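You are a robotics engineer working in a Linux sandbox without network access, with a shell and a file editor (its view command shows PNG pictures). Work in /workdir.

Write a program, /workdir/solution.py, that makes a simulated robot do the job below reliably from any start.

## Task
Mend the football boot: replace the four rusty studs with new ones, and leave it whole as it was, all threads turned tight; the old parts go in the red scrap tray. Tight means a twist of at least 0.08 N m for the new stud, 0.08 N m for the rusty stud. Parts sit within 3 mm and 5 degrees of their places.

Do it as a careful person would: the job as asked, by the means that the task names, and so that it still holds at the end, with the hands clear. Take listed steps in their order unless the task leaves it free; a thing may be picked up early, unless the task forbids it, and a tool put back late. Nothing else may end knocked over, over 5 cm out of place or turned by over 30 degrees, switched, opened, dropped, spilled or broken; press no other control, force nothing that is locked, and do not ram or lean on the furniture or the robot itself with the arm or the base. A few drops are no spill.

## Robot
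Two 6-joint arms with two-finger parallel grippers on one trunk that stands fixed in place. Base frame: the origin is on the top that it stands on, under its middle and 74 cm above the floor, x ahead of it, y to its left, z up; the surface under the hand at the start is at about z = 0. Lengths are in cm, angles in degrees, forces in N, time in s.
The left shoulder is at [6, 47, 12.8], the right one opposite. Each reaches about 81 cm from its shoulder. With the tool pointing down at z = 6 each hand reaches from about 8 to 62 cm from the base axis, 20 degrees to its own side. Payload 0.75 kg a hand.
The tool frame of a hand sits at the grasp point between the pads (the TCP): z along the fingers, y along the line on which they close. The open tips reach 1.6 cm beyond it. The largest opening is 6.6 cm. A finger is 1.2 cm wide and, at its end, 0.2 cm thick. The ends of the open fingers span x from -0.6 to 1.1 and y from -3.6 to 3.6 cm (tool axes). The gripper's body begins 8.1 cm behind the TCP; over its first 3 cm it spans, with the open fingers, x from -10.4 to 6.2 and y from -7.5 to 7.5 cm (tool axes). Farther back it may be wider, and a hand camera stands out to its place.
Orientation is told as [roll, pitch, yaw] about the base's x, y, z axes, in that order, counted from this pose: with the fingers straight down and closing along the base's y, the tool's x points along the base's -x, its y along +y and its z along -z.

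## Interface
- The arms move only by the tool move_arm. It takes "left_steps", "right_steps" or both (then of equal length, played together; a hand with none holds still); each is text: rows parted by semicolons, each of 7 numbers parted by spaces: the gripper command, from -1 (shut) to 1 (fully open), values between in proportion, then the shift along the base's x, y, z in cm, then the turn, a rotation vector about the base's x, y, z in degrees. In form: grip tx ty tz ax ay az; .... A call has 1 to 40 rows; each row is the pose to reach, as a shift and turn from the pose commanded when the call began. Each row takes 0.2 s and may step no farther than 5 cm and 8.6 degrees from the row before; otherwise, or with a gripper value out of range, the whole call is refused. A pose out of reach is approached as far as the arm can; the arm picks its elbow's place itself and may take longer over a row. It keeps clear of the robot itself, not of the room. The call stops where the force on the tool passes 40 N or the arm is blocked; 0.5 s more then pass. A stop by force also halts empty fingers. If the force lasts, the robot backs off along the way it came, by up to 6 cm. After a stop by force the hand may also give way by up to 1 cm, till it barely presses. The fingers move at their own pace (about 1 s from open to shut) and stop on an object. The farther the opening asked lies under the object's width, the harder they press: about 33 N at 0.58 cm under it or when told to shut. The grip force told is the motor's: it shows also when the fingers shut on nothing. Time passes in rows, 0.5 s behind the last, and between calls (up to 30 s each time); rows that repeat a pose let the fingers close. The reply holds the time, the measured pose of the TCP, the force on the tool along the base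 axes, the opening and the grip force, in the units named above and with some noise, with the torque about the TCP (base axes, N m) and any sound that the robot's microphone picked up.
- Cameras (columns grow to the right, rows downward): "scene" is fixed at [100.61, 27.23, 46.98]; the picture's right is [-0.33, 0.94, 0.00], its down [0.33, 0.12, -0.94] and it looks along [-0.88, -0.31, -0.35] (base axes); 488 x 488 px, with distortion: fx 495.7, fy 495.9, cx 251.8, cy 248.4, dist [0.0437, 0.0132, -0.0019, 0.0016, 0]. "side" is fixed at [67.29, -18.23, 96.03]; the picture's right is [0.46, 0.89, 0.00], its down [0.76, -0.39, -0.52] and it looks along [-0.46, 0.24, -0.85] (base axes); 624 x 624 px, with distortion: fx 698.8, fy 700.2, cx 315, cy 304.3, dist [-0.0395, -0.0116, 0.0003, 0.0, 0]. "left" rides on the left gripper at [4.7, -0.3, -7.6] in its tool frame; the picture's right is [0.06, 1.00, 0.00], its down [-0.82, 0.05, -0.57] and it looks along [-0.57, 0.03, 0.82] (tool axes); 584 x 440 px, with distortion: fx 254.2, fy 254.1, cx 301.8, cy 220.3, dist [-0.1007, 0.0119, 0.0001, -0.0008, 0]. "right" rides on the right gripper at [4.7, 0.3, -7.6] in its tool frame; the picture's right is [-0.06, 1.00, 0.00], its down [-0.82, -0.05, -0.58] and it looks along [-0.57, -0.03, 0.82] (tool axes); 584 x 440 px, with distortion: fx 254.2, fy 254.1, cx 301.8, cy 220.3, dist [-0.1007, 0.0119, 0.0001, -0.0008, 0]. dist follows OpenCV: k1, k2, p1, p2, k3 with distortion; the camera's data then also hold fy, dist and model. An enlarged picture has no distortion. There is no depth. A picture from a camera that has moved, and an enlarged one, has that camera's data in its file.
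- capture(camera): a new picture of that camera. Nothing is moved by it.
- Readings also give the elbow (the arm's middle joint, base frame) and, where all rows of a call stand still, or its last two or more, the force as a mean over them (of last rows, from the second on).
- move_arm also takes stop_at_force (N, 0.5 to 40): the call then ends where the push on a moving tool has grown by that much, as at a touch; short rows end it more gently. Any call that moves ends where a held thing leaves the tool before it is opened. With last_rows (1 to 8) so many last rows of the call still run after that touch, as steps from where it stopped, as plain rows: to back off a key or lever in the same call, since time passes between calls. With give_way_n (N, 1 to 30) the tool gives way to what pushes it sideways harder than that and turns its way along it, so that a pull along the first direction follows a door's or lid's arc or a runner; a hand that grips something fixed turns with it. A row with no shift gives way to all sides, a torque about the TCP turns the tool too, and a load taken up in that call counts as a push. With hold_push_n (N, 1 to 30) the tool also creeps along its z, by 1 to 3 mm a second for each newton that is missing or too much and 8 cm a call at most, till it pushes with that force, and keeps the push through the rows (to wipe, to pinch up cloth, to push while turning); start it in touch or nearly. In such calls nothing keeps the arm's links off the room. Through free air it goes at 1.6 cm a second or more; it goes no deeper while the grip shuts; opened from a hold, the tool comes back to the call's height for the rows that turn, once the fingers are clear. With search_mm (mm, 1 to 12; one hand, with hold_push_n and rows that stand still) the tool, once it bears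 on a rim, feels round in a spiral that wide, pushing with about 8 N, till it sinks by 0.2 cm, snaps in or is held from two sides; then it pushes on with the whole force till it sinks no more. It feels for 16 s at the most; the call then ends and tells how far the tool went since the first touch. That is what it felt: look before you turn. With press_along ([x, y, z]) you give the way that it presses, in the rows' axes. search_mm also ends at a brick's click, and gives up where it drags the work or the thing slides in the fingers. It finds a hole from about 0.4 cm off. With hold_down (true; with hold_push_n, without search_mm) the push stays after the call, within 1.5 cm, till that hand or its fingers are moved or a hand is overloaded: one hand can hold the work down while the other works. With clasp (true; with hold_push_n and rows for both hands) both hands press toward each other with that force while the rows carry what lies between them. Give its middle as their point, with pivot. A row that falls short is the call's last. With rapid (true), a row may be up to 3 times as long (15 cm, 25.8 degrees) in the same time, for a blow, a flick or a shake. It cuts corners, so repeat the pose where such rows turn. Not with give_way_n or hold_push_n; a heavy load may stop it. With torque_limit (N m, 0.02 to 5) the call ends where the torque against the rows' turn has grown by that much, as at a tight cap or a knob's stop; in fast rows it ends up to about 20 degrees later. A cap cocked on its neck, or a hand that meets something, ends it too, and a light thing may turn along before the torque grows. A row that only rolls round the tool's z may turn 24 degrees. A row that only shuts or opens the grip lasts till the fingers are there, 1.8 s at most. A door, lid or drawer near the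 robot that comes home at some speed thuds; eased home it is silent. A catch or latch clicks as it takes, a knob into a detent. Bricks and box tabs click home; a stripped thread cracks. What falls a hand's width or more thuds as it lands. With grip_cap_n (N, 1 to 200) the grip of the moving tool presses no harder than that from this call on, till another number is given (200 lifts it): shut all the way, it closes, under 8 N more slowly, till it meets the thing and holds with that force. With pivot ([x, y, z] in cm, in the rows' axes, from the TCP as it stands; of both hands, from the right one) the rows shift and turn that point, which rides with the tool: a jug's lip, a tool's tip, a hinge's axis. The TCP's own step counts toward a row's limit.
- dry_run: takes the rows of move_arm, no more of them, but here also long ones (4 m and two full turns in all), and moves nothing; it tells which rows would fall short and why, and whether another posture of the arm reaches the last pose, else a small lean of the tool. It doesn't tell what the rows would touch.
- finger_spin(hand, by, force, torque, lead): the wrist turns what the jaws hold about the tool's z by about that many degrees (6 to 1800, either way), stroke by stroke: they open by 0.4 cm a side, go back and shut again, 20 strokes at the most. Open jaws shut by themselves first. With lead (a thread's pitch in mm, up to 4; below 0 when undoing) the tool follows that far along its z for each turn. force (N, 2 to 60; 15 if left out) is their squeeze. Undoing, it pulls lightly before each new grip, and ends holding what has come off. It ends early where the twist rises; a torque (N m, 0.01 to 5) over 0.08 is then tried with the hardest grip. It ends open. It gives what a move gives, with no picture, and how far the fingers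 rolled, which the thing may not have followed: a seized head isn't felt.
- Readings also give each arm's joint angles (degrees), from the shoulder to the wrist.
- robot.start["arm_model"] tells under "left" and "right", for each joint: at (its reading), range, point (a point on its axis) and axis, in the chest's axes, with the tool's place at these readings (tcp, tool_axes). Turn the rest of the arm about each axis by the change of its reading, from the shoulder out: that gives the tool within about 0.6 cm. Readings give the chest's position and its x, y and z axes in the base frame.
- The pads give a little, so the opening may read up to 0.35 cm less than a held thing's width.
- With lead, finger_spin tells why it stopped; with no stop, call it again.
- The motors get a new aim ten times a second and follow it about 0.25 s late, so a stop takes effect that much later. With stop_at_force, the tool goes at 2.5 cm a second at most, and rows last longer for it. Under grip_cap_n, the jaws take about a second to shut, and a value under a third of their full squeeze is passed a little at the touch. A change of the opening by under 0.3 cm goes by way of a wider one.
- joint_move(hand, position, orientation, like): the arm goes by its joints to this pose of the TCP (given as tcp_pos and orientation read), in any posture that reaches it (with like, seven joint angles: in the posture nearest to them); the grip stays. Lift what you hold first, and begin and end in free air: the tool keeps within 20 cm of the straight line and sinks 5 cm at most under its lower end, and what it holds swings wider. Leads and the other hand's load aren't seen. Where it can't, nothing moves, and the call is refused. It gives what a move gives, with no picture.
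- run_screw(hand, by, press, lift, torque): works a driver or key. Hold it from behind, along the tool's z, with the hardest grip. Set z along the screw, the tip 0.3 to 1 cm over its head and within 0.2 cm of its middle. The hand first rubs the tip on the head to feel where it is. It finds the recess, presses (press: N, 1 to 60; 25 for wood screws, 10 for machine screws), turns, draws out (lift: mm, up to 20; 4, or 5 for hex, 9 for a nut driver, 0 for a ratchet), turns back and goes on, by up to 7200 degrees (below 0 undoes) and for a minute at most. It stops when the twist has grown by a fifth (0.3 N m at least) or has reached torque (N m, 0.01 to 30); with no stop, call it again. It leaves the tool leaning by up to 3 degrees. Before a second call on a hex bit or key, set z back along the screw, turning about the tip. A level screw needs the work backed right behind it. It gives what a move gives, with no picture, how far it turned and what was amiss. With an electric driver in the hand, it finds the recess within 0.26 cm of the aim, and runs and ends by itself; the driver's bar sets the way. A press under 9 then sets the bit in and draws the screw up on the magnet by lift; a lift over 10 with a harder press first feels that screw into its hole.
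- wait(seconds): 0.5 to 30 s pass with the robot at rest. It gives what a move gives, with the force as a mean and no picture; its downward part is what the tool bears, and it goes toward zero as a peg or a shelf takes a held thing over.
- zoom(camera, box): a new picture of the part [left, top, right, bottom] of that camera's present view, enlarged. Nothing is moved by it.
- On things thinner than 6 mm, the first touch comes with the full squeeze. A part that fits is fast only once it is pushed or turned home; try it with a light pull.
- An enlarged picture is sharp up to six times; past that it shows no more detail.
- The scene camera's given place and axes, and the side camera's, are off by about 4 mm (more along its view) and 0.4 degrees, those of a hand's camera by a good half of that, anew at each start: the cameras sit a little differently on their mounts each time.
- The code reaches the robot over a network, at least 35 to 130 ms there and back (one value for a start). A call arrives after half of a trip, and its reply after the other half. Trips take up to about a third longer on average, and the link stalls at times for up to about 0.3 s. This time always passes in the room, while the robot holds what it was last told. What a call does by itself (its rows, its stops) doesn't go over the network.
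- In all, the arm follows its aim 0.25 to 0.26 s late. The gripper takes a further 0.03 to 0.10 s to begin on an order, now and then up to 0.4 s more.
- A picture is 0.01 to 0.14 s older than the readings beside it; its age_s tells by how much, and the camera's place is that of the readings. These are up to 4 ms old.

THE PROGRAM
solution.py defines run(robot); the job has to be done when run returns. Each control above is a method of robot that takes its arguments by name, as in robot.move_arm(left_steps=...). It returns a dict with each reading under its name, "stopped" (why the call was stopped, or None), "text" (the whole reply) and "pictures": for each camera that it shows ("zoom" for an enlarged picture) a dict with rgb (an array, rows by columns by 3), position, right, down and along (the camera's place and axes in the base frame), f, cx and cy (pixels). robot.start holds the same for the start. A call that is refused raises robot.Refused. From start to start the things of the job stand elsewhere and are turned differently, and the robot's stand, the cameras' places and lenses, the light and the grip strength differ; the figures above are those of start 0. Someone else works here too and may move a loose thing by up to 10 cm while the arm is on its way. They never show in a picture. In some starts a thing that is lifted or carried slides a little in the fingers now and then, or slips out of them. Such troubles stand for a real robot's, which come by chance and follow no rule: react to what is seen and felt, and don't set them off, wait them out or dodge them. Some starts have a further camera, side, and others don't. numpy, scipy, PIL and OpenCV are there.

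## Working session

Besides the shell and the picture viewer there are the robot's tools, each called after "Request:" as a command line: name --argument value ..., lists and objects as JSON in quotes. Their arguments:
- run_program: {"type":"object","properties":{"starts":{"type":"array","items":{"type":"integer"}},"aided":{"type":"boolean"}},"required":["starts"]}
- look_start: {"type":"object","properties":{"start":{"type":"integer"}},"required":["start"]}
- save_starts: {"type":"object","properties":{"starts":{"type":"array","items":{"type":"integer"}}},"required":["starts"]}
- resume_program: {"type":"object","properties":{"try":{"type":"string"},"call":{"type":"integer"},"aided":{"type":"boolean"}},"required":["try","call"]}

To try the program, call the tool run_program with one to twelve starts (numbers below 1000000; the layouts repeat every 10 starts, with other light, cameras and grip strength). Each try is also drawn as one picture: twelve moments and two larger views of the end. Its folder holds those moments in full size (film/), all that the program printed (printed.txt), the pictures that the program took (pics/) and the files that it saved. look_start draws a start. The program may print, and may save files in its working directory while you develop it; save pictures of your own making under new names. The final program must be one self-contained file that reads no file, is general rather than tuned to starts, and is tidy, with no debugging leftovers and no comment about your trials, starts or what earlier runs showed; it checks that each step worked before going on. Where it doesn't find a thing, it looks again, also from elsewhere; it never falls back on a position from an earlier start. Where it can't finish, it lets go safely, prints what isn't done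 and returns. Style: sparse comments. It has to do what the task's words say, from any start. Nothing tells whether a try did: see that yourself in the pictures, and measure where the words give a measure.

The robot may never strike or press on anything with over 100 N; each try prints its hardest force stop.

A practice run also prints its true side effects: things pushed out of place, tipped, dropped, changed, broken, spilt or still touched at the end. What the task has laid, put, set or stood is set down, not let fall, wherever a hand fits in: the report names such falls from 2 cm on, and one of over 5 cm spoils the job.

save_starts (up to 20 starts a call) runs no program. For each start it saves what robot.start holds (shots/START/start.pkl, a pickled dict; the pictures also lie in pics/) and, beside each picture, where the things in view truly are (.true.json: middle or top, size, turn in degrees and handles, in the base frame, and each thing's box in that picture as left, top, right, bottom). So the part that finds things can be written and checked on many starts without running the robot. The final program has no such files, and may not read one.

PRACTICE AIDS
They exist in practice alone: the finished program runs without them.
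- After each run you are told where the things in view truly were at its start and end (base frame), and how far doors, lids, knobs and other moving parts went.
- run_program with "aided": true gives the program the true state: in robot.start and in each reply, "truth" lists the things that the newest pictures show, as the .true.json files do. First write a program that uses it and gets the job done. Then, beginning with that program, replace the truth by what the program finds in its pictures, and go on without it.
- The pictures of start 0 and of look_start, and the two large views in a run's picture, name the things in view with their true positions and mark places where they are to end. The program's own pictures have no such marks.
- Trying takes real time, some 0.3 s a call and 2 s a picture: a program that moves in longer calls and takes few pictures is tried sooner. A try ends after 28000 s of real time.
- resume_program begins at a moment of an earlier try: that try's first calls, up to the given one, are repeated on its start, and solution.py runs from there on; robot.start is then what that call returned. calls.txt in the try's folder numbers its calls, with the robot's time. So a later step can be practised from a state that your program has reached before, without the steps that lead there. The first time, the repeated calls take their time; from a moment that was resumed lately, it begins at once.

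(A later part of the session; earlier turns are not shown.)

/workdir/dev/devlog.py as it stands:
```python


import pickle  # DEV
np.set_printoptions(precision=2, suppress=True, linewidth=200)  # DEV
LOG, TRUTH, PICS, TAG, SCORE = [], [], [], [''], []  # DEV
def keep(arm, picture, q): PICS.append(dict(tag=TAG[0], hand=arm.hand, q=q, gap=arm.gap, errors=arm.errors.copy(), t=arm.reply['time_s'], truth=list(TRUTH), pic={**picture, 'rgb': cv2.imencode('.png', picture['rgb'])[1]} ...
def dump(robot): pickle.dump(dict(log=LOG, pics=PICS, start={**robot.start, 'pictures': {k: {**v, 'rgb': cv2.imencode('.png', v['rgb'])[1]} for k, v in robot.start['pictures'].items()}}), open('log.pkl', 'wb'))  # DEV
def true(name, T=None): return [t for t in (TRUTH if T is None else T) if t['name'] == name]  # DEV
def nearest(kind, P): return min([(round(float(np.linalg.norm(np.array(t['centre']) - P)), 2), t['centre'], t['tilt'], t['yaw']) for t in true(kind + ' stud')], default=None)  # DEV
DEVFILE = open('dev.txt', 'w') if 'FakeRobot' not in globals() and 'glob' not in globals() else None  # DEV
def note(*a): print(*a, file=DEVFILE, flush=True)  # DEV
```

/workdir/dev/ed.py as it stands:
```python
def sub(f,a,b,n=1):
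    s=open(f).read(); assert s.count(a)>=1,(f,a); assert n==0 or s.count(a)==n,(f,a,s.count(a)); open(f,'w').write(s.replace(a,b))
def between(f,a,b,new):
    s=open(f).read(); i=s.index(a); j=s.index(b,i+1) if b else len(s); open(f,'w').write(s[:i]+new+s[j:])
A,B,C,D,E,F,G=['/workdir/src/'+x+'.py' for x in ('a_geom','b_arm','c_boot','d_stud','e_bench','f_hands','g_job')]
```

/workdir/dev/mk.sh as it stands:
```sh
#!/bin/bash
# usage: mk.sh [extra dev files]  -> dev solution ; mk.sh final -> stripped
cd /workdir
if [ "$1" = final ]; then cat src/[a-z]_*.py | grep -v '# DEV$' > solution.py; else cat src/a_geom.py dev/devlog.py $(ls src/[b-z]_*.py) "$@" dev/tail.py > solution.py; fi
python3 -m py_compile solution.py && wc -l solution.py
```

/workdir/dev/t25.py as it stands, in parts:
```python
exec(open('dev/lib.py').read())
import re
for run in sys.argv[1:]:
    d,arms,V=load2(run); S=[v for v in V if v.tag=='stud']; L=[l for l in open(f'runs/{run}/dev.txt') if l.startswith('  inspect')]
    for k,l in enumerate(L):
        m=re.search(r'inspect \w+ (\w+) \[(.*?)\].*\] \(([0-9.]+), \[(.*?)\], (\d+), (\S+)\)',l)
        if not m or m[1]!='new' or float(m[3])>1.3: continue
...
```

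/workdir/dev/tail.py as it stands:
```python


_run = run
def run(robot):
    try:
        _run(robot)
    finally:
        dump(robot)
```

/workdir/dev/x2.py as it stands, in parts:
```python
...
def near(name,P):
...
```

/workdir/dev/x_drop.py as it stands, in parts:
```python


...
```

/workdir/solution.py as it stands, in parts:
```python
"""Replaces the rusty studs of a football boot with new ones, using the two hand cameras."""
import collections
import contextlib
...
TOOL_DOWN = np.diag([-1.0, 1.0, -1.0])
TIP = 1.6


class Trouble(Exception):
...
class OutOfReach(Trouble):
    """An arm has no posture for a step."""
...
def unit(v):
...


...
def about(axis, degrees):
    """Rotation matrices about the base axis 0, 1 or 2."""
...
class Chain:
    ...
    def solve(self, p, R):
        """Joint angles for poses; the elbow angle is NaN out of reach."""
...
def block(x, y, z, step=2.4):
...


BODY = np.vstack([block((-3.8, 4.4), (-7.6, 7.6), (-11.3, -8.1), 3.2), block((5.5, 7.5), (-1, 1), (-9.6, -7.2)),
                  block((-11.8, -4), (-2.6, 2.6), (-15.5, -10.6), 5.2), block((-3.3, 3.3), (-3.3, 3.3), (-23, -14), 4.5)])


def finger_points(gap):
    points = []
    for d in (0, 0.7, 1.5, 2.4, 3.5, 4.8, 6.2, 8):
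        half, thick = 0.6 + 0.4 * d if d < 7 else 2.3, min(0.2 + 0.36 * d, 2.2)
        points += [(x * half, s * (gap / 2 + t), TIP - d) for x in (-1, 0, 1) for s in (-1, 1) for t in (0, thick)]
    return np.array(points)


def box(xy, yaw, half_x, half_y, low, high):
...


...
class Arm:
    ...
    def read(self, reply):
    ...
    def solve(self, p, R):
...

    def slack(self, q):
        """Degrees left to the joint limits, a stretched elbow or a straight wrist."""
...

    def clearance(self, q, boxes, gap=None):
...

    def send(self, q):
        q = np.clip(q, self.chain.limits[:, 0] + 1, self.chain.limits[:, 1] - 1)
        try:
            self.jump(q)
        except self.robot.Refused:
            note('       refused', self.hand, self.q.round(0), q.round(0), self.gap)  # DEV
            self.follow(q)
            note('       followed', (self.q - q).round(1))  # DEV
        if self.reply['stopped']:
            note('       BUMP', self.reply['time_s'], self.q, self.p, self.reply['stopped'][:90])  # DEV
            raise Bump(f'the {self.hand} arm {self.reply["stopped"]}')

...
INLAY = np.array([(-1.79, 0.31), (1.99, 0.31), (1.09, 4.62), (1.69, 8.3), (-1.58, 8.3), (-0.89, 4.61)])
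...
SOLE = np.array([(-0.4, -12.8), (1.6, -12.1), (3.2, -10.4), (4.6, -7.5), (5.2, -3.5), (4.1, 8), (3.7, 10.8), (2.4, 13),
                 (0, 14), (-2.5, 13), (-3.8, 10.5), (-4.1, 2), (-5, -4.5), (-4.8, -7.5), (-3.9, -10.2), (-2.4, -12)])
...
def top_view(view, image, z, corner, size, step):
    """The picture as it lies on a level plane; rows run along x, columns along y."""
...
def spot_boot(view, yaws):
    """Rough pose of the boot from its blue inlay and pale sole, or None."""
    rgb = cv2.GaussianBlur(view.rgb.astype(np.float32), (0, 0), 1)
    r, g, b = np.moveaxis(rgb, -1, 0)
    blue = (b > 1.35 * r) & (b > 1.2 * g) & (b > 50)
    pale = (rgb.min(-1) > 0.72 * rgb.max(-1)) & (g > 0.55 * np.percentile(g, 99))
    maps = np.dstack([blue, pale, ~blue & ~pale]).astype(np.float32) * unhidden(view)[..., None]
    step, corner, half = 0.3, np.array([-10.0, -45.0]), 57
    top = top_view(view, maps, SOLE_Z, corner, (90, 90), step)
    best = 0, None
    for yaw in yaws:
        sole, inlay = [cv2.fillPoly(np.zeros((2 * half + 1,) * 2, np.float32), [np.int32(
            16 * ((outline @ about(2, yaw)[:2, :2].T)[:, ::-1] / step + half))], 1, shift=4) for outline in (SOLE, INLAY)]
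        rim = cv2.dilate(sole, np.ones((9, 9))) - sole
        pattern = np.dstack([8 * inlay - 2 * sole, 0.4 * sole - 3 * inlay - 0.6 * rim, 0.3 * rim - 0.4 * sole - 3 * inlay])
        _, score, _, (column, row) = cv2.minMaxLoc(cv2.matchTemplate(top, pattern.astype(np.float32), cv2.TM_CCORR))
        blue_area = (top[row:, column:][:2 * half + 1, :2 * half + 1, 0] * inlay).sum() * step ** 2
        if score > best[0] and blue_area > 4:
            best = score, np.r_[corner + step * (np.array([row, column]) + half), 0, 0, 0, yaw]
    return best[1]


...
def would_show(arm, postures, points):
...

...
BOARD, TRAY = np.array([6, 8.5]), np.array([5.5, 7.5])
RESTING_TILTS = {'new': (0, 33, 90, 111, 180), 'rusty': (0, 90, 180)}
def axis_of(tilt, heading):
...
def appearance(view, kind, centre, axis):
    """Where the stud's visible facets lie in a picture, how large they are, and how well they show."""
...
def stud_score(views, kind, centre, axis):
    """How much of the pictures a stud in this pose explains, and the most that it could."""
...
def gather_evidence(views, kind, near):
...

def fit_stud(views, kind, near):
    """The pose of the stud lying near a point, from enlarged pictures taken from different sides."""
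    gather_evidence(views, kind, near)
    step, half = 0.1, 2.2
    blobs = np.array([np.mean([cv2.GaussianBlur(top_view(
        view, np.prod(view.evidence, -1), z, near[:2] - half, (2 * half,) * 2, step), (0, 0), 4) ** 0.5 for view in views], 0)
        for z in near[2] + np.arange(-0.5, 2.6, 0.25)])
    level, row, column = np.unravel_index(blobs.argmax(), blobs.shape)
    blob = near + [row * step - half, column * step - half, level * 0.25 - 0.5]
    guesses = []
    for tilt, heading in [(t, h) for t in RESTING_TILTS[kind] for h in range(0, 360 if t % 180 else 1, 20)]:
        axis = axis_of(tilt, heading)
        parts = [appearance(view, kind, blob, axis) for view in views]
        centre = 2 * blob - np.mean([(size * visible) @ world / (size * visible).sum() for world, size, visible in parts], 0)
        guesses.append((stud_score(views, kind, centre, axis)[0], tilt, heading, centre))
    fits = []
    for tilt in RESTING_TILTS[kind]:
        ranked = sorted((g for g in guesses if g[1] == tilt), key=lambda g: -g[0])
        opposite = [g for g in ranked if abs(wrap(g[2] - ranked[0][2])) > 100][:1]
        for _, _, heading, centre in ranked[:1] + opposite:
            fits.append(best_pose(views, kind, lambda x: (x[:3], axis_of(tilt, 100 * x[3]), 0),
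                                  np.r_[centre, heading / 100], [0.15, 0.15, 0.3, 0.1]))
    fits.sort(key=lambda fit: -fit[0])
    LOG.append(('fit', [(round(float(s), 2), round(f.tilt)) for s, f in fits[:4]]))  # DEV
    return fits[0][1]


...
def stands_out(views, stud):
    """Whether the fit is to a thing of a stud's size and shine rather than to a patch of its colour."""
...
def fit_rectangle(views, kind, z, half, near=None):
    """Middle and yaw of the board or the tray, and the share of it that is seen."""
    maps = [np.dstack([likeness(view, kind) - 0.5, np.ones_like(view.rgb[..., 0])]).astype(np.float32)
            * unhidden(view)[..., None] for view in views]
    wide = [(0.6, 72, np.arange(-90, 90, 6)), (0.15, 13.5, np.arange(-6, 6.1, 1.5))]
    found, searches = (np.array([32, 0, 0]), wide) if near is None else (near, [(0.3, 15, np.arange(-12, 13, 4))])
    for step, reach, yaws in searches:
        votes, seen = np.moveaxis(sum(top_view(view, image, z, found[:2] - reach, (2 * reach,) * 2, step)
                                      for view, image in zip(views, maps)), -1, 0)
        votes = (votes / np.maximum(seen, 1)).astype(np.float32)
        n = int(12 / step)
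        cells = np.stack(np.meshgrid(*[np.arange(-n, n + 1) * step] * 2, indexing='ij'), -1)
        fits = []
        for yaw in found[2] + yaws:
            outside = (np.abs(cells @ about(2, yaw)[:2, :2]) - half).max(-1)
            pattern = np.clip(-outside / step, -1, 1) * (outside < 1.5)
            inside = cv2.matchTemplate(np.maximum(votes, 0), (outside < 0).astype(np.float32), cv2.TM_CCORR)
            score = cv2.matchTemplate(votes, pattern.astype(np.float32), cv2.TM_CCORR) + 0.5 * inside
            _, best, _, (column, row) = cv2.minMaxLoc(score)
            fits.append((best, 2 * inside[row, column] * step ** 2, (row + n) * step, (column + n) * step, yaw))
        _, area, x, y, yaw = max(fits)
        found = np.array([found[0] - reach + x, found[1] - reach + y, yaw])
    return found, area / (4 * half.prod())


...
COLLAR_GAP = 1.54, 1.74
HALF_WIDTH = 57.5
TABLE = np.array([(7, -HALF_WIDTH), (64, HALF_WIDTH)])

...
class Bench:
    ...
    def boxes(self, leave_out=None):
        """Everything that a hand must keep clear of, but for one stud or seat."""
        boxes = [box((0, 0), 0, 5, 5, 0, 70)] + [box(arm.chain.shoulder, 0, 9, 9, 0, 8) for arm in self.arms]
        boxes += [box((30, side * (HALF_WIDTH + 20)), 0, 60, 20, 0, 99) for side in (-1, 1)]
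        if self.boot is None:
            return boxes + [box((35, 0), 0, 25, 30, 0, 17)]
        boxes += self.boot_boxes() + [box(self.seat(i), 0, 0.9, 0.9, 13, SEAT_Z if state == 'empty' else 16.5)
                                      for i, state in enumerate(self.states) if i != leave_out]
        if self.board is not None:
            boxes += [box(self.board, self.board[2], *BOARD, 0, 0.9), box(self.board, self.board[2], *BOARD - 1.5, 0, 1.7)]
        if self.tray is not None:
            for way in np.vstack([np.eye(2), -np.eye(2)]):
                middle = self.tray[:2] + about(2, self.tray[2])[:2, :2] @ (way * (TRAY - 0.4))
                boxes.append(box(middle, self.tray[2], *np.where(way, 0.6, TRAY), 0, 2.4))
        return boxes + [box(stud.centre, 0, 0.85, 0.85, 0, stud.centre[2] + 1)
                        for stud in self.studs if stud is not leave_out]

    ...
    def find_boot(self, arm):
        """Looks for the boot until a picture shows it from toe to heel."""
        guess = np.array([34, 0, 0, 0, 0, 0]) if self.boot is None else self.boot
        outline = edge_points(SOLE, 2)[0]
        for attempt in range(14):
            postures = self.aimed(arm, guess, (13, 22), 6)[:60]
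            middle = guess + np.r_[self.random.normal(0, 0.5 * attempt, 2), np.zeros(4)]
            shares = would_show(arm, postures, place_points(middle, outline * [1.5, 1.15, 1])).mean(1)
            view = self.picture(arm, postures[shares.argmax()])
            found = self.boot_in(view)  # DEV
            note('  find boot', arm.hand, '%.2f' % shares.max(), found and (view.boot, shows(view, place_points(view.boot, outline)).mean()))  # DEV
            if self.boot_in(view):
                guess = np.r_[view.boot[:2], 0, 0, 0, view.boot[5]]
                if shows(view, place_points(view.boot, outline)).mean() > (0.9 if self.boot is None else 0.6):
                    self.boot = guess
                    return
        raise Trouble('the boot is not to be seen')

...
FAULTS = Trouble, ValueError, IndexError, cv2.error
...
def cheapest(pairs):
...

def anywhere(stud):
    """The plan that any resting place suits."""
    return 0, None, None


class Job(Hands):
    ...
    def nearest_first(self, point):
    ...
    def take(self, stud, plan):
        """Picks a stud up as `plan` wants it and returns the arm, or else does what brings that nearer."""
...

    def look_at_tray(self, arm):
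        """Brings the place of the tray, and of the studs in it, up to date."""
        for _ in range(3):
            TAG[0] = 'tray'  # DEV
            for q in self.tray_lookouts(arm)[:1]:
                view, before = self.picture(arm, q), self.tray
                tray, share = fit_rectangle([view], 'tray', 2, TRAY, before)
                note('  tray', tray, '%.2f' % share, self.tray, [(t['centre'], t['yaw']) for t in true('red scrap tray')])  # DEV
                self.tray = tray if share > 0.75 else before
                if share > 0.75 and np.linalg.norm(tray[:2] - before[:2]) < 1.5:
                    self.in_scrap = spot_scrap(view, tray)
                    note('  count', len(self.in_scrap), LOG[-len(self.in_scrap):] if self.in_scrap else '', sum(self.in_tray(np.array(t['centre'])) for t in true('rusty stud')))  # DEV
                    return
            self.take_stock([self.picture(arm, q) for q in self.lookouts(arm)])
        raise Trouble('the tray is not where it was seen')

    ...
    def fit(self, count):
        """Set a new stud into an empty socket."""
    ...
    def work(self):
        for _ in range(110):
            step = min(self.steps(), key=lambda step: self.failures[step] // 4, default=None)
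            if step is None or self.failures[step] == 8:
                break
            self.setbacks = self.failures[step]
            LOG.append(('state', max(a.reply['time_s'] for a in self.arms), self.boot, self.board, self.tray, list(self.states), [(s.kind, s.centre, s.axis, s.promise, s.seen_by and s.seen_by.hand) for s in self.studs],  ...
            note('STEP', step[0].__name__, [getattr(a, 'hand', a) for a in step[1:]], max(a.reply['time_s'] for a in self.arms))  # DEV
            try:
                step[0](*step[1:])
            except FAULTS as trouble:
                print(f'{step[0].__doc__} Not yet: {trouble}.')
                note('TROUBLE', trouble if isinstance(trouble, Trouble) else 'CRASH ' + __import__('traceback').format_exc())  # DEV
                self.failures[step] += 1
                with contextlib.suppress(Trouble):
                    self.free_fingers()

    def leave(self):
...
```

```bash
cd /workdir && python3 - <<'E'
exec(open('dev/ed.py').read())
sub(B,"    def send(self, q):\n","    def send(self, q):\n        if np.isnan(q).any():\n            raise OutOfReach(f'the {self.hand} arm does not reach that far')\n")
sub(G,"with contextlib.suppress(Trouble):","with contextlib.suppress(*FAULTS):",2)
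E
dev/mk.sh final; awk 'length>120{print FILENAME":"FNR": "length}' solution.py | wc -l; awk 'length>120{print FNR": "$0}' solution.py; python3 - <<'E'
import ast,re,collections
s=open('/workdir/solution.py').read(); t=ast.parse(s)
words=collections.Counter(re.findall(r'\w+',s))
for n in ast.walk(t):
    if isinstance(n,(ast.FunctionDef,ast.ClassDef)) and words[n.name]<2: print('unused',n.name)
    if isinstance(n,ast.Name) and isinstance(n.ctx,ast.Store) and words[n.id]<2: print('unused var',n.id)
    if isinstance(n,ast.Attribute) and isinstance(n.ctx,ast.Store) and words[n.attr]<2: print('unused attr',n.attr)
for f in ast.walk(t):
    if isinstance(f,ast.FunctionDef):
        st={n.id for n in ast.walk(f) if isinstance(n,ast.Name) and isinstance(n.ctx,ast.Store)}|{a.arg for a in f.args.args}
        ld={n.id for n in ast.walk(f) if isinstance(n,ast.Name) and isinstance(n.ctx,ast.Load)}
        if st-ld-{'_','self'}: print(f.name,st-ld)
E
```

```text
1760 solution.py
13
132:                   block((-11.8, -4), (-2.6, 2.6), (-15.5, -10.6), 5.2), block((-3.3, 3.3), (-3.3, 3.3), (-23, -14), 4.5)])
490:             16 * ((outline @ about(2, yaw)[:2, :2].T)[:, ::-1] / step + half))], 1, shift=4) for outline in (SOLE, INLAY)]
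492:         pattern = np.dstack([8 * inlay - 2 * sole, 0.4 * sole - 3 * inlay - 0.6 * rim, 0.3 * rim - 0.4 * sole - 3 * inlay])
731:     result = minimize(cost, start, method='Nelder-Mead', bounds=start[:, None] + np.outer(scale, (-12, 12)), options=options)
742:         view, np.prod(view.evidence, -1), z, near[:2] - half, (2 * half,) * 2, step), (0, 0), 4) ** 0.5 for view in views], 0)
750:         centre = 2 * blob - np.mean([(size * visible) @ world / (size * visible).sum() for world, size, visible in parts], 0)
787:         spots = cv2.morphologyEx(cv2.morphologyEx(spots, cv2.MORPH_CLOSE, np.ones((7, 7))), cv2.MORPH_OPEN, np.ones((4, 4)))
955:             boxes += [box(self.board, self.board[2], *BOARD, 0, 0.9), box(self.board, self.board[2], *BOARD - 1.5, 0, 1.7)]
1180:         if fit.match < (0.53 if stud.kind == 'new' else 0.35) or not stands_out(views, fit) or not 0 < fit.centre[2] < 3.3:
1420:     pairs = [(takes[pitch].cost + leaves[pitch].cost, takes[pitch], leaves[pitch]) for pitch in takes if pitch in leaves]
1549:             for arm in self.nearest_first(stud.centre if kind == 'new' else 0.8 * stud.centre[:2] + 0.2 * self.tray[:2]):
1579:         postures = arm.solve(np.r_[self.tray[:2], 2] - R @ arm.mount[0] - R @ unit([-0.13, 0, 1]) * distance[:, None], R)
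1583:         worth = would_show(arm, postures[good], outline).mean(1) - 0.005 * distance[good] - 0.002 * np.abs(pitch[good] + 8)
anywhere {'stud'}
```

```bash
cd /workdir && python3 - <<'E'
exec(open('dev/ed.py').read())
between(A,'"""Replaces the rusty','import collections','''"""Replaces the rusty studs of a football boot with new ones. Lengths are in cm, angles in degrees.

Each arm first learns its own errors from hand camera pictures of the sole. The rusty studs are then unscrewed and set
down in the tray, and the new ones are picked up, started in the sockets and turned tight.
"""
''')
sub(A,"TIP = 1.6\n","TIP = 1.6\nMID_TABLE = np.array([34.0, 0.0])\n")
between(B,"BODY = np.vstack","def finger_points",'''BODY = np.vstack([block((-3.8, 4.4), (-7.6, 7.6), (-11.3, -8.1), 3.2),
                  block((5.5, 7.5), (-1, 1), (-9.6, -7.2)),
                  block((-11.8, -4), (-2.6, 2.6), (-15.5, -10.6), 5.2),
                  block((-3.3, 3.3), (-3.3, 3.3), (-23, -14), 4.5)])


''')
between(C,"    best = 0, None\n","        _, score, _, (column",'''
    def filled(outline, yaw):
        corners = (outline @ about(2, yaw)[:2, :2].T)[:, ::-1] / step + half
        return cv2.fillPoly(np.zeros((2 * half + 1,) * 2, np.float32), [np.int32(16 * corners)], 1, shift=4)

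    best = 0, None
    for yaw in yaws:
        sole, inlay = filled(SOLE, yaw), filled(INLAY, yaw)
        rim, white = cv2.dilate(sole, np.ones((9, 9))) - sole, 0.4 * sole - 3 * inlay
        pattern = np.dstack([8 * inlay - 2 * sole, white - 0.6 * rim, white - 0.8 * sole + 0.3 * rim])
''')
sub(C,"        rim, white = cv2.dilate(sole, np.ones((9, 9))) - sole, 0.4 * sole - 3 * inlay\n        pattern = np.dstack([8 * inlay - 2 * sole, white - 0.6 * rim, white - 0.8 * sole + 0.3 * rim])\n",
"        rim = cv2.dilate(sole, np.ones((9, 9))) - sole\n        pattern = np.dstack([sole, inlay, rim]) @ [(-2, 0.4, -0.4), (8, -3, -3), (0, -0.6, 0.3)]\n")
sub(D,"    result = minimize(cost, start, method='Nelder-Mead', bounds=start[:, None] + np.outer(scale, (-12, 12)), options=options)\n",
"    bounds = start[:, None] + np.outer(scale, (-12, 12))\n    result = minimize(cost, start, method='Nelder-Mead', bounds=bounds, options=options)\n")
between(D,"def fit_stud(","    fits = []\n    for tilt in",'''def find_blob(views, near):
    """The point near this one at which all pictures show the stud's colour."""
    step, half = 0.1, 2.2

    def layer(view, z):
        top = top_view(view, np.prod(view.evidence, -1), z, near[:2] - half, (2 * half,) * 2, step)
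        return cv2.GaussianBlur(top, (0, 0), 4) ** 0.5

    blobs = np.array([sum(layer(view, z) for view in views) for z in near[2] + np.arange(-0.5, 2.6, 0.25)])
    level, row, column = np.unravel_index(blobs.argmax(), blobs.shape)
    return near + [row * step - half, column * step - half, level * 0.25 - 0.5]


def fit_stud(views, kind, near):
    """The pose of the stud lying near a point, from enlarged pictures taken from different sides."""
    gather_evidence(views, kind, near)
    blob, guesses = find_blob(views, near), []
    for tilt, heading in [(t, h) for t in RESTING_TILTS[kind] for h in range(0, 360 if t % 180 else 1, 20)]:
        axis = axis_of(tilt, heading)
        parts = [appearance(view, kind, blob, axis) for view in views]
        centre = 2 * blob - np.mean([np.average(world, 0, size * visible + 1e-9) for world, size, visible in parts], 0)
        guesses.append((stud_score(views, kind, centre, axis)[0], tilt, heading, centre))
''')
sub(D,"        spots = cv2.morphologyEx(cv2.morphologyEx(spots, cv2.MORPH_CLOSE, np.ones((7, 7))), cv2.MORPH_OPEN, np.ones((4, 4)))\n",
"        spots = cv2.morphologyEx(spots, cv2.MORPH_CLOSE, np.ones((7, 7)))\n        spots = cv2.morphologyEx(spots, cv2.MORPH_OPEN, np.ones((4, 4)))\n")
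sub(D,"(np.array([32, 0, 0]), wide)","(np.r_[MID_TABLE, 0], wide)")
sub(E,"            boxes += [box(self.board, self.board[2], *BOARD, 0, 0.9), box(self.board, self.board[2], *BOARD - 1.5, 0, 1.7)]\n",
"            boxes += [box(self.board, self.board[2], *BOARD - rim, 0, top) for rim, top in ((0, 0.9), (1.5, 1.7))]\n")
sub(E,"box((35, 0), 0, 25, 30, 0, 17)","box(MID_TABLE, 0, 25, 30, 0, 17)")
sub(E,"np.array([34, 0, 0, 0, 0, 0]) if","np.r_[MID_TABLE, np.zeros(4)] if")
sub(E,"        if fit.match < (0.53 if stud.kind == 'new' else 0.35) or not stands_out(views, fit) or not 0 < fit.centre[2] < 3.3:\n",
"        if fit.match < LEAST_MATCH[stud.kind] or not stands_out(views, fit) or not 0 < fit.centre[2] < 3.3:\n")
sub(E,"HALF_WIDTH = 57.5\n","LEAST_MATCH = {'new': 0.53, 'rusty': 0.35}\nHALF_WIDTH = 57.5\n")
sub(G,"    pairs = [(takes[pitch].cost + leaves[pitch].cost, takes[pitch], leaves[pitch]) for pitch in takes if pitch in leaves]\n    return cheapest(pairs)\n",
"    pairs = [(takes[pitch], leaves[pitch]) for pitch in takes if pitch in leaves]\n    return cheapest([(take.cost + leave.cost, take, leave) for take, leave in pairs])\n")
sub(G,"            for arm in self.nearest_first(stud.centre if kind == 'new' else 0.8 * stud.centre[:2] + 0.2 * self.tray[:2]):\n",
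"            place = stud.centre if kind == 'new' else 0.8 * stud.centre[:2] + 0.2 * self.tray[:2]\n            for arm in self.nearest_first(place):\n")
between(G,"        postures = arm.solve(np.r_[self.tray[:2], 2] - R @","    def look_at_tray",'''        middle = np.r_[self.tray[:2], 2]
        postures = arm.solve(middle - R @ arm.mount[0] - R @ unit([-0.13, 0, 1]) * distance[:, None], R)
        good = np.flatnonzero(arm.slack(postures) > 0)
        good = good[arm.clearance(postures[good], self.boxes()) > 2]
        outline = middle + block(*np.outer(np.r_[TRAY + 1, 0], (-1, 1)), 3) @ about(2, self.tray[2]).T
        cost = 0.005 * distance + 0.002 * np.abs(pitch + 8) + 0.0001 * np.abs(postures[:, 5] - arm.q[5])
        return postures[good[np.argsort(cost[good] - would_show(arm, postures[good], outline).mean(1))]]

''')
sub(G,"def anywhere(stud):","def anywhere(_):")
E
dev/mk.sh final; awk 'length>120{print FNR": "$0}' solution.py; grep -n '^class\|^def \|^[A-Z_, ]* = ' solution.py | cut -c1-110 | wc -l; python3 dev/t25.py 033_start108 033_start104
```

```text
1783 solution.py
111
08 true 111 fit 111 [(1.19, 111), (1.0, 90), (0.8, 33)] 
08 true 90 fit 90 [(1.63, 90), (1.45, 180), (1.35, 90)] 
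08 true 0 fit 0 [(0.81, 0), (0.66, 111), (0.66, 33)] 
08 true 0 fit 0 [(0.81, 0), (0.68, 33), (0.65, 111)] 
04 true 90 fit 90 [(1.57, 90), (1.33, 180), (1.29, 90)] 
04 true 0 fit 0 [(0.83, 0), (0.63, 33), (0.62, 111)] 
04 true 180 fit 180 [(2.1, 180), (1.59, 90), (1.53, 90)] 
04 true 90 fit 90 [(1.54, 90), (1.27, 111), (1.27, 180)] 
04 true 90 fit 90 [(1.47, 90), (1.15, 180), (1.15, 111)] 
04 true 90 fit 90 [(1.51, 90), (1.16, 180), (1.16, 90)] 
04 true 90 fit 90 [(1.49, 90), (1.19, 180), (1.18, 90)] 
04 true 90 fit 90 [(1.46, 90), (1.19, 111), (1.17, 180)] 
```

```bash
cd /workdir && dev/mk.sh final && grep -c DEV solution.py; rm -rf /tmp/src_035; cp -r src /tmp/src_035
```

```text
1783 solution.py
0
```

Request:
run_program --starts '[200,201,202,203,204,205,206,207,208,209]'

```text
start 200: the program ran to its end; ended at 1225 s after 962 calls; force stops 0; side effects: none; picture: runs/035_start200/film.png
truly, at the start (base frame, cm): new stud middle [20.9, 24.9, 1.1], turned 39.0 degrees; new stud middle [34.4, 9.8, 15.1], turned -90.0 degrees; new stud middle [38.3, 25.2, 1.1], turned -61.0 degrees; new stud middle [37.7, 16.6, 1.1], turned -144.0 degrees; new stud middle [29.0, -8.2, 15.1], turned -90.0 degrees; new stud middle [40.6, 32.3, 1.1], turned 68.0 degrees; rusty stud middle [29.8, 9.8, 14.9], turned -90.0 degrees; rusty stud middle [28.8, -2.6, 14.9], turned -90.0 degrees; rusty stud middle [35.5, -2.6, 14.9], turned -90.0 degrees; rusty stud middle [34.9, -8.2, 14.9], turned -90.0 degrees; scrap top [29.2, -26.3, 0.4], turned -83.0 degrees; football boot middle [32.0, -0.7, 7.3], turned -90.0 degrees; stud board middle [31.0, 27.8, 0.9], turned -90.0 degrees; red scrap tray middle [29.2, -26.3, 1.2], turned -83.0 degrees
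truly, at the end (base frame, cm): new stud middle [28.8, -2.6, 15.1], turned -84.0 degrees; new stud middle [34.3, 9.8, 15.1], turned -90.0 degrees; new stud middle [34.9, -8.2, 15.1], turned 38.0 degrees; new stud middle [35.5, -2.6, 15.1], turned -144.0 degrees; new stud middle [29.0, -8.2, 15.1], turned -90.0 degrees; new stud middle [29.7, 9.8, 15.1], turned -39.0 degrees; rusty stud middle [29.5, -27.5, 1.3], turned -121.0 degrees; rusty stud middle [29.1, -24.7, 1.3], turned 11.0 degrees; rusty stud middle [29.8, -30.2, 1.3], turned -17.0 degrees; rusty stud middle [28.8, -22.0, 1.3], turned 178.0 degrees; scrap top [29.2, -26.3, 0.4], turned -83.0 degrees; stud board middle [31.0, 27.8, 0.9], turned -90.0 degrees; red scrap tray middle [29.2, -26.3, 1.2], turned -83.0 degrees
The boot is mended.

start 201: the program ran to its end; ended at 1176 s after 883 calls; force stops 0; side effects: none; picture: runs/035_start201/film.png
truly, at the start (base frame, cm): new stud middle [49.1, 12.7, 1.1], turned 155.0 degrees; new stud middle [39.3, 14.8, 15.1], turned -90.0 degrees; new stud middle [46.8, 36.3, 1.1], turned -33.0 degrees; new stud middle [49.7, 19.1, 1.1], turned 111.0 degrees; new stud middle [34.0, -3.2, 15.1], turned -90.0 degrees; new stud middle [41.9, 32.5, 2.0], turned -160.0 degrees; rusty stud middle [34.7, 14.8, 14.9], turned -90.0 degrees; rusty stud middle [33.8, 2.4, 14.9], turned -90.0 degrees; rusty stud middle [40.5, 2.4, 14.9], turned -90.0 degrees; rusty stud middle [39.9, -3.2, 14.9], turned -90.0 degrees; scrap top [40.2, -26.4, 0.4], turned -78.0 degrees; football boot middle [37.0, 4.3, 7.3], turned -90.0 degrees; stud board middle [36.0, 32.8, 0.9], turned -90.0 degrees; red scrap tray middle [40.2, -26.4, 1.2], turned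 -78.0 degrees
truly, at the end (base frame, cm): new stud middle [39.9, -3.2, 15.1], turned 104.0 degrees; new stud middle [39.3, 14.8, 15.1], turned -90.0 degrees; new stud middle [34.7, 14.8, 15.1], turned -151.0 degrees; new stud middle [40.5, 2.4, 15.1], turned 125.0 degrees; new stud middle [34.0, -3.2, 15.1], turned -90.0 degrees; new stud middle [33.8, 2.4, 15.1], turned 31.0 degrees; rusty stud middle [40.6, -27.9, 1.3], turned -104.0 degrees; rusty stud middle [40.1, -24.8, 1.3], turned -106.0 degrees; rusty stud middle [41.4, -30.5, 1.3], turned -29.0 degrees; rusty stud middle [39.4, -22.1, 1.3], turned -179.0 degrees; scrap top [40.4, -26.3, 0.4], turned -78.0 degrees; stud board middle [36.0, 32.8, 0.9], turned -90.0 degrees; red scrap tray middle [40.4, -26.3, 1.2], turned -78.0 degrees
The boot is mended.

start 202: the program ran to its end; ended at 1163 s after 840 calls; force stops 0; side effects: none; picture: runs/035_start202/film.png
truly, at the start (base frame, cm): new stud middle [39.2, 30.2, 1.1], turned -96.0 degrees; new stud middle [34.3, 9.8, 15.1], turned -90.0 degrees; new stud middle [44.8, 3.6, 1.1], turned 135.0 degrees; new stud middle [43.1, 24.1, 1.1], turned 146.0 degrees; new stud middle [29.0, -8.2, 15.1], turned -90.0 degrees; new stud middle [35.2, 39.8, 1.1], turned -97.0 degrees; rusty stud middle [29.7, 9.8, 14.9], turned -90.0 degrees; rusty stud middle [28.8, -2.6, 14.9], turned -90.0 degrees; rusty stud middle [35.5, -2.6, 14.9], turned -90.0 degrees; rusty stud middle [34.9, -8.2, 14.9], turned -90.0 degrees; scrap top [28.7, -24.5, 0.4], turned -89.0 degrees; football boot middle [32.0, -0.7, 7.3], turned -90.0 degrees; red scrap tray middle [28.7, -24.5, 1.2], turned -89.0 degrees; stud board middle [31.0, 27.8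, 0.9], turned -90.0 degrees
truly, at the end (base frame, cm): new stud middle [29.7, 9.8, 15.1], turned 141.0 degrees; new stud middle [34.3, 9.8, 15.1], turned -90.0 degrees; new stud middle [34.9, -8.2, 15.1], turned 57.0 degrees; new stud middle [28.8, -2.6, 15.1], turned -109.0 degrees; new stud middle [29.0, -8.2, 15.1], turned -90.0 degrees; new stud middle [35.5, -2.6, 15.1], turned 88.0 degrees; rusty stud middle [29.0, -25.5, 1.3], turned -46.0 degrees; rusty stud middle [28.9, -22.8, 1.3], turned 175.0 degrees; rusty stud middle [29.0, -28.3, 1.3], turned -18.0 degrees; rusty stud middle [28.7, -20.1, 1.3], turned -32.0 degrees; scrap top [28.9, -24.3, 0.4], turned -89.0 degrees; stud board middle [31.0, 27.8, 0.9], turned -90.0 degrees; red scrap tray middle [28.9, -24.3, 1.2], turned -89.0 degrees
The boot is mended.

start 203: the program ran to its end; ended at 1064 s after 812 calls; force stops 0; side effects: none; picture: runs/035_start203/film.png
truly, at the start (base frame, cm): new stud middle [39.2, 40.7, 1.1], turned -119.0 degrees; new stud middle [34.3, 9.8, 15.1], turned -90.0 degrees; new stud middle [35.5, 17.2, 1.1], turned 30.0 degrees; new stud middle [39.0, 18.4, 1.1], turned -176.0 degrees; new stud middle [29.0, -8.2, 15.1], turned -90.0 degrees; new stud middle [44.3, -6.2, 1.1], turned -15.0 degrees; rusty stud middle [29.7, 9.8, 14.9], turned -90.0 degrees; rusty stud middle [28.8, -2.6, 14.9], turned -90.0 degrees; rusty stud middle [35.5, -2.6, 14.9], turned -90.0 degrees; rusty stud middle [34.9, -8.2, 14.9], turned -90.0 degrees; scrap top [28.4, -26.9, 0.4], turned -79.0 degrees; football boot middle [32.0, -0.7, 7.3], turned -90.0 degrees; stud board middle [31.0, 27.8, 0.9], turned -90.0 degrees; red scrap tray middle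 [28.4, -26.9, 1.2], turned -79.0 degrees
truly, at the end (base frame, cm): new stud middle [29.7, 9.9, 15.1], turned 117.0 degrees; new stud middle [34.3, 9.8, 15.1], turned -91.0 degrees; new stud middle [35.3, -2.6, 15.1], turned -33.0 degrees; new stud middle [28.6, -2.5, 15.1], turned 149.0 degrees; new stud middle [28.8, -8.1, 15.1], turned -91.0 degrees; new stud middle [34.7, -8.2, 15.1], turned -63.0 degrees; rusty stud middle [28.9, -28.3, 1.3], turned -135.0 degrees; rusty stud middle [28.3, -25.5, 1.3], turned 13.0 degrees; rusty stud middle [29.5, -30.9, 1.3], turned -1.0 degrees; rusty stud middle [27.7, -22.6, 1.3], turned -180.0 degrees; scrap top [28.5, -26.9, 0.4], turned -79.0 degrees; stud board middle [31.0, 27.8, 0.9], turned -90.0 degrees; red scrap tray middle [28.5, -26.9, 1.2], turned -79.0 degrees
The boot is mended.

start 204: the program ran to its end; ended at 1386 s after 1033 calls; force stops 0; side effects: none; picture: runs/035_start204/film.png
truly, at the start (base frame, cm): new stud middle [43.9, 28.6, 1.1], turned 97.0 degrees; new stud middle [39.4, 14.8, 15.1], turned -90.0 degrees; new stud middle [42.7, 19.5, 0.9], turned -151.0 degrees; new stud middle [26.4, 28.6, 0.9], turned 91.0 degrees; new stud middle [34.0, -3.2, 15.1], turned -90.0 degrees; new stud middle [48.5, 24.6, 1.1], turned -2.0 degrees; rusty stud middle [34.8, 14.8, 14.9], turned -90.0 degrees; rusty stud middle [33.8, 2.4, 14.9], turned -90.0 degrees; rusty stud middle [40.5, 2.4, 14.9], turned -90.0 degrees; rusty stud middle [39.9, -3.2, 14.9], turned -90.0 degrees; scrap top [39.9, -25.2, 0.4], turned -87.0 degrees; football boot middle [37.0, 4.3, 7.3], turned -90.0 degrees; stud board middle [36.0, 32.8, 0.9], turned -90.0 degrees; red scrap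 tray middle [39.9, -25.2, 1.2], turned -87.0 degrees
truly, at the end (base frame, cm): new stud middle [40.5, 2.4, 15.1], turned -149.0 degrees; new stud middle [39.3, 14.8, 15.1], turned -90.0 degrees; new stud middle [39.9, -3.2, 15.1], turned 42.0 degrees; new stud middle [34.7, 14.8, 15.1], turned -2.0 degrees; new stud middle [34.0, -3.2, 15.1], turned -90.0 degrees; new stud middle [33.8, 2.4, 15.1], turned 175.0 degrees; rusty stud middle [40.0, -26.8, 1.3], turned -114.0 degrees; rusty stud middle [39.9, -23.8, 1.3], turned -105.0 degrees; rusty stud middle [40.0, -29.2, 1.3], turned 4.0 degrees; rusty stud middle [39.8, -21.0, 1.3], turned 166.0 degrees; scrap top [40.1, -25.2, 0.4], turned -87.0 degrees; stud board middle [36.0, 32.8, 0.9], turned -90.0 degrees; red scrap tray middle [40.1, -25.2, 1.2], turned -87.0 degrees
The boot is mended.

start 205: the program ran to its end; ended at 1110 s after 846 calls; force stops 0; side effects: none; picture: runs/035_start205/film.png
truly, at the start (base frame, cm): new stud middle [37.0, 41.4, 1.1], turned -39.0 degrees; new stud middle [34.3, 9.8, 15.1], turned -90.0 degrees; new stud middle [18.7, 33.1, 1.1], turned 178.0 degrees; new stud middle [50.0, 26.2, 0.9], turned 169.0 degrees; new stud middle [29.0, -8.2, 15.1], turned -90.0 degrees; new stud middle [43.5, 5.3, 1.1], turned -18.0 degrees; rusty stud middle [29.7, 9.8, 14.9], turned -90.0 degrees; rusty stud middle [28.8, -2.6, 14.9], turned -90.0 degrees; rusty stud middle [35.5, -2.6, 14.9], turned -90.0 degrees; rusty stud middle [34.9, -8.2, 14.9], turned -90.0 degrees; scrap top [35.5, -29.8, 0.4], turned -97.0 degrees; football boot middle [32.0, -0.7, 7.3], turned -90.0 degrees; stud board middle [41.0, 29.3, 0.9], turned -95.0 degrees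; red scrap tray middle [35.5, -29.8, 1.2], turned -97.0 degrees
truly, at the end (base frame, cm): new stud middle [29.7, 9.8, 15.1], turned -137.0 degrees; new stud middle [34.3, 9.8, 15.1], turned -90.0 degrees; new stud middle [28.8, -2.6, 15.1], turned -154.0 degrees; new stud middle [34.9, -8.2, 15.1], turned -124.0 degrees; new stud middle [29.0, -8.2, 15.1], turned -90.0 degrees; new stud middle [35.5, -2.6, 15.1], turned -51.0 degrees; rusty stud middle [35.5, -31.1, 1.3], turned -140.0 degrees; rusty stud middle [36.1, -28.3, 1.3], turned -78.0 degrees; rusty stud middle [35.4, -33.8, 1.3], turned -16.0 degrees; rusty stud middle [36.2, -25.6, 1.3], turned 164.0 degrees; scrap top [35.7, -29.6, 0.4], turned -97.0 degrees; red scrap tray middle [35.7, -29.6, 1.2], turned -97.0 degrees; stud board middle [41.0, 29.3, 0.9], turned -95.0 degrees
The boot is mended.

start 206: the program ran to its end; ended at 1099 s after 815 calls; force stops 0; side effects: none; picture: runs/035_start206/film.png
truly, at the start (base frame, cm): new stud middle [36.9, 33.8, 2.0], turned 152.0 degrees; new stud middle [34.3, 9.8, 15.1], turned -90.0 degrees; new stud middle [41.5, 22.9, 1.1], turned 146.0 degrees; new stud middle [43.1, 12.8, 1.1], turned 65.0 degrees; new stud middle [29.0, -8.2, 15.1], turned -90.0 degrees; new stud middle [41.9, 4.8, 1.1], turned -105.0 degrees; rusty stud middle [29.7, 9.8, 14.9], turned -90.0 degrees; rusty stud middle [28.8, -2.6, 14.9], turned -90.0 degrees; rusty stud middle [35.5, -2.6, 14.9], turned -90.0 degrees; rusty stud middle [34.9, -8.2, 14.9], turned -90.0 degrees; scrap top [29.8, -32.0, 0.4], turned -84.0 degrees; football boot middle [32.0, -0.7, 7.3], turned -90.0 degrees; stud board middle [31.0, 27.8, 0.9], turned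 -90.0 degrees; red scrap tray middle [29.8, -32.0, 1.2], turned -84.0 degrees
truly, at the end (base frame, cm): new stud middle [29.8, 9.8, 15.1], turned -1.0 degrees; new stud middle [34.4, 9.8, 15.1], turned -90.0 degrees; new stud middle [28.8, -2.6, 15.1], turned 4.0 degrees; new stud middle [35.5, -2.6, 15.1], turned 121.0 degrees; new stud middle [29.0, -8.2, 15.1], turned -90.0 degrees; new stud middle [34.9, -8.2, 15.1], turned -138.0 degrees; rusty stud middle [30.2, -34.1, 1.2], turned -139.0 degrees; rusty stud middle [29.9, -30.7, 1.3], turned -78.0 degrees; rusty stud middle [29.6, -27.8, 1.3], turned 164.0 degrees; rusty stud middle [28.0, -33.7, 1.3], turned -104.0 degrees; scrap top [29.9, -32.1, 0.4], turned -85.0 degrees; red scrap tray middle [29.9, -32.1, 1.2], turned -85.0 degrees; stud board middle [31.0, 27.8, 0.9], turned -90.0 degrees
The boot is mended.

start 207: the program ran to its end; ended at 1138 s after 863 calls; force stops 0; side effects: none; picture: runs/035_start207/film.png
truly, at the start (base frame, cm): new stud middle [42.9, 35.4, 1.1], turned 155.0 degrees; new stud middle [34.3, 9.8, 15.1], turned -90.0 degrees; new stud middle [35.2, 41.8, 1.1], turned -53.0 degrees; new stud middle [40.5, 16.9, 1.1], turned 142.0 degrees; new stud middle [29.0, -8.2, 15.1], turned -90.0 degrees; new stud middle [45.4, 8.7, 1.1], turned 70.0 degrees; rusty stud middle [29.7, 9.8, 14.9], turned -90.0 degrees; rusty stud middle [28.8, -2.6, 14.9], turned -90.0 degrees; rusty stud middle [35.5, -2.6, 14.9], turned -90.0 degrees; rusty stud middle [34.9, -8.2, 14.9], turned -90.0 degrees; scrap top [32.0, -33.3, 0.4], turned -112.0 degrees; football boot middle [32.0, -0.7, 7.3], turned -90.0 degrees; stud board middle [31.0, 27.8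, 0.9], turned -90.0 degrees; red scrap tray middle [32.0, -33.3, 1.2], turned -112.0 degrees
truly, at the end (base frame, cm): new stud middle [29.7, 9.8, 15.1], turned 31.0 degrees; new stud middle [34.3, 9.8, 15.1], turned -90.0 degrees; new stud middle [35.5, -2.6, 15.1], turned -64.0 degrees; new stud middle [34.9, -8.2, 15.1], turned 155.0 degrees; new stud middle [29.0, -8.2, 15.1], turned -90.0 degrees; new stud middle [28.8, -2.6, 15.1], turned 23.0 degrees; rusty stud middle [31.3, -34.5, 1.3], turned -138.0 degrees; rusty stud middle [32.8, -31.9, 1.3], turned -76.0 degrees; rusty stud middle [30.5, -37.0, 1.3], turned -45.0 degrees; rusty stud middle [33.8, -29.3, 1.3], turned -41.0 degrees; scrap top [32.1, -33.2, 0.4], turned -112.0 degrees; red scrap tray middle [32.1, -33.2, 1.2], turned -112.0 degrees; stud board middle [31.0, 27.8, 0.9], turned -90.0 degrees
Set a new stud into an empty socket. Not yet: the stud is no longer where it was seen.
Set a new stud into an empty socket. Not yet: the fingers missed the collar.
The boot is mended.

start 208: the program ran to its end; ended at 1230 s after 905 calls; force stops 0; side effects: none; picture: runs/035_start208/film.png
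truly, at the start (base frame, cm): new stud middle [44.5, 25.3, 1.1], turned 13.0 degrees; new stud middle [34.3, 9.8, 15.1], turned -90.0 degrees; new stud middle [39.7, 34.8, 1.1], turned 142.0 degrees; new stud middle [40.6, 28.6, 0.9], turned 97.0 degrees; new stud middle [29.0, -8.2, 15.1], turned -90.0 degrees; new stud middle [39.0, 23.1, 0.9], turned -85.0 degrees; rusty stud middle [29.7, 9.8, 14.9], turned -90.0 degrees; rusty stud middle [28.8, -2.6, 14.9], turned -90.0 degrees; rusty stud middle [35.5, -2.6, 14.9], turned -90.0 degrees; rusty stud middle [34.9, -8.2, 14.9], turned -90.0 degrees; scrap top [35.1, -28.3, 0.4], turned -70.0 degrees; football boot middle [32.0, -0.7, 7.3], turned -90.0 degrees; stud board middle [31.0, 27.8, 0.9], turned -90.0 degrees; red scrap tray middle [35.1, -28.3, 1.2], turned -70.0 degrees
truly, at the end (base frame, cm): new stud middle [29.8, 9.8, 15.1], turned -166.0 degrees; new stud middle [34.4, 9.8, 15.1], turned -90.0 degrees; new stud middle [34.9, -8.2, 15.1], turned 139.0 degrees; new stud middle [28.8, -2.6, 15.1], turned 72.0 degrees; new stud middle [29.0, -8.2, 15.1], turned -90.0 degrees; new stud middle [35.5, -2.6, 15.1], turned 27.0 degrees; rusty stud middle [35.9, -29.7, 1.3], turned -137.0 degrees; rusty stud middle [34.4, -27.4, 1.2], turned -49.0 degrees; rusty stud middle [36.7, -32.4, 1.3], turned 0.0 degrees; rusty stud middle [33.9, -24.4, 1.3], turned -179.0 degrees; scrap top [35.4, -28.4, 0.4], turned -70.0 degrees; red scrap tray middle [35.4, -28.4, 1.2], turned -70.0 degrees; stud board middle [31.0, 27.8, 0.9], turned -90.0 degrees
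The boot is mended.

start 209: the program ran to its end; ended at 1100 s after 828 calls; force stops 0; side effects: none; picture: runs/035_start209/film.png
truly, at the start (base frame, cm): new stud middle [41.8, 13.3, 1.1], turned -18.0 degrees; new stud middle [34.3, 9.8, 15.1], turned -90.0 degrees; new stud middle [40.2, 36.8, 1.1], turned -66.0 degrees; new stud middle [42.7, 24.6, 1.1], turned 176.0 degrees; new stud middle [29.0, -8.2, 15.1], turned -90.0 degrees; new stud middle [20.2, 24.5, 1.1], turned -167.0 degrees; rusty stud middle [29.7, 9.8, 14.9], turned -90.0 degrees; rusty stud middle [28.8, -2.6, 14.9], turned -90.0 degrees; rusty stud middle [35.5, -2.6, 14.9], turned -90.0 degrees; rusty stud middle [34.9, -8.2, 14.9], turned -90.0 degrees; scrap top [36.2, -24.4, 0.4], turned -89.0 degrees; football boot middle [32.0, -0.7, 7.3], turned -90.0 degrees; stud board middle [31.0, 27.8, 0.9], turned -90.0 degrees; red scrap tray middle [36.2, -24.4, 1.2], turned -89.0 degrees
truly, at the end (base frame, cm): new stud middle [34.9, -8.2, 15.1], turned -2.0 degrees; new stud middle [34.3, 9.8, 15.1], turned -90.0 degrees; new stud middle [35.5, -2.6, 15.1], turned -8.0 degrees; new stud middle [29.7, 9.8, 15.1], turned 67.0 degrees; new stud middle [29.0, -8.2, 15.1], turned -90.0 degrees; new stud middle [28.8, -2.6, 15.1], turned 85.0 degrees; rusty stud middle [36.2, -25.6, 1.3], turned -108.0 degrees; rusty stud middle [36.4, -22.9, 1.3], turned -153.0 degrees; rusty stud middle [36.5, -28.5, 1.3], turned -16.0 degrees; rusty stud middle [36.0, -20.2, 1.3], turned 0.0 degrees; scrap top [36.3, -24.3, 0.4], turned -89.0 degrees; stud board middle [31.0, 27.8, 0.9], turned -90.0 degrees; red scrap tray middle [36.3, -24.3, 1.2], turned -89.0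 degrees
The boot is mended.
```

```bash
cd /workdir; grep -E 'STEP finish|stroke|twist' runs/033_start101/dev.txt | head -30 | cut -c1-140; python3 - <<'E'
import glob,re,numpy as np
for f in sorted(glob.glob('/workdir/runs/03[34]*/dev.txt')):
    out=[]
    for blk in open(f).read().split('STEP ')[1:]:
        if not blk.startswith('finish'): continue
        free=[float(m[1]) for m in re.finditer(r'stroke \d+ q6 \S+ twist (\S+) \S+ None',blk)]
        fin=[float(m[1]) for m in re.finditer(r'^        twist (\S+)',blk,re.M)]
        out.append('%d:%.2f→%.2f'%(len(free),max(free,default=0),fin[-1]))
    print(f[-16:-8],out)
E
```

```text
STEP finish [0] 775.4
     stroke 0 q6 -134 twist 0.02 1.63 None
     stroke 1 q6 -134 twist 0.01 1.63 None
     stroke 2 q6 -134 twist 0.02 1.63 None
     stroke 3 q6 -134 twist 0.02 1.63 None
     stroke 4 q6 -134 twist 0.02 1.63 None
     stroke 5 q6 119 twist -0.17 1.63 stopped in row 6 (left hand): the torque grew by the amount asked; the
        twist 0.27 q6 116 1.63
        twist 0.30 q6 115 1.63
STEP finish [2] 896.0
     stroke 0 q6 -134 twist 0.05 1.63 None
     stroke 1 q6 -134 twist 0.04 1.63 None
     stroke 2 q6 -134 twist 0.04 1.63 None
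     stroke 3 q6 -134 twist 0.01 1.63 None
     stroke 4 q6 -134 twist 0.10 1.63 None
     stroke 5 q6 131 twist -0.13 1.63 stopped in row 5 (left hand): the torque grew by the amount asked; the
        twist 0.33 q6 129 1.63
        twist 0.30 q6 127 1.63
STEP finish [3] 1013.5
     stroke 0 q6 -134 twist 0.01 1.67 None
     stroke 1 q6 -134 twist 0.01 1.67 None
     stroke 2 q6 -135 twist 0.03 1.63 None
     stroke 3 q6 -134 twist 0.03 1.63 None
     stroke 4 q6 -134 twist 0.06 1.63 None
     stroke 5 q6 138 twist -0.18 1.63 stopped in row 4 (left hand): the torque grew by the amount asked; the
        twist 0.23 q6 135 1.63
        twist 0.22 q6 134 1.63
STEP finish [5] 1140.6
     stroke 0 q6 134 twist 0.01 1.63 None
     stroke 1 q6 134 twist -0.01 1.63 None
start100 ['5:0.06→0.33', '5:0.04→0.32', '5:0.03→0.32', '5:0.05→0.19']
start101 ['5:0.02→0.30', '5:0.10→0.30', '5:0.06→0.22', '5:0.03→0.20']
start102 ['5:0.03→0.37', '5:0.03→0.30', '5:0.05→0.33', '5:0.05→0.31']
start103 ['5:0.05→0.37', '5:0.04→0.33', '5:0.04→0.38', '5:0.04→0.31']
start104 ['5:0.05→0.31', '5:0.04→0.31', '5:0.05→0.20', '5:0.06→0.41']
start105 ['5:0.03→0.32', '5:0.06→0.34', '5:0.05→0.37', '5:0.03→0.25']
start106 ['5:0.07→0.37', '5:0.05→0.32', '5:0.04→0.29', '5:0.05→0.37']
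start107 ['5:0.04→0.32', '5:0.06→0.32', '5:0.05→0.35', '5:0.04→0.36']
start108 ['5:0.04→0.37', '5:0.05→0.37', '5:0.06→0.29', '5:0.07→0.31']
start109 ['5:0.04→0.18', '5:0.06→0.26', '5:0.05→0.40', '5:0.04→0.32']
start110 ['5:0.06→0.33', '5:0.06→0.33', '5:0.06→0.36', '5:0.07→0.32']
start112 ['5:0.05→0.39', '5:0.03→0.34', '5:0.06→0.33', '5:0.07→0.36']
start113 ['5:0.04→0.16', '5:0.04→0.32', '5:0.02→0.37', '5:0.05→0.26']
start115 []
start117 ['5:0.07→0.36', '5:0.05→0.37', '5:0.02→0.30', '5:0.06→0.26']
```

```bash
cd /workdir && cp solution.py /tmp/solution_035.py && dev/mk.sh dev/x_drop.py
```

```text
1867 solution.py
```

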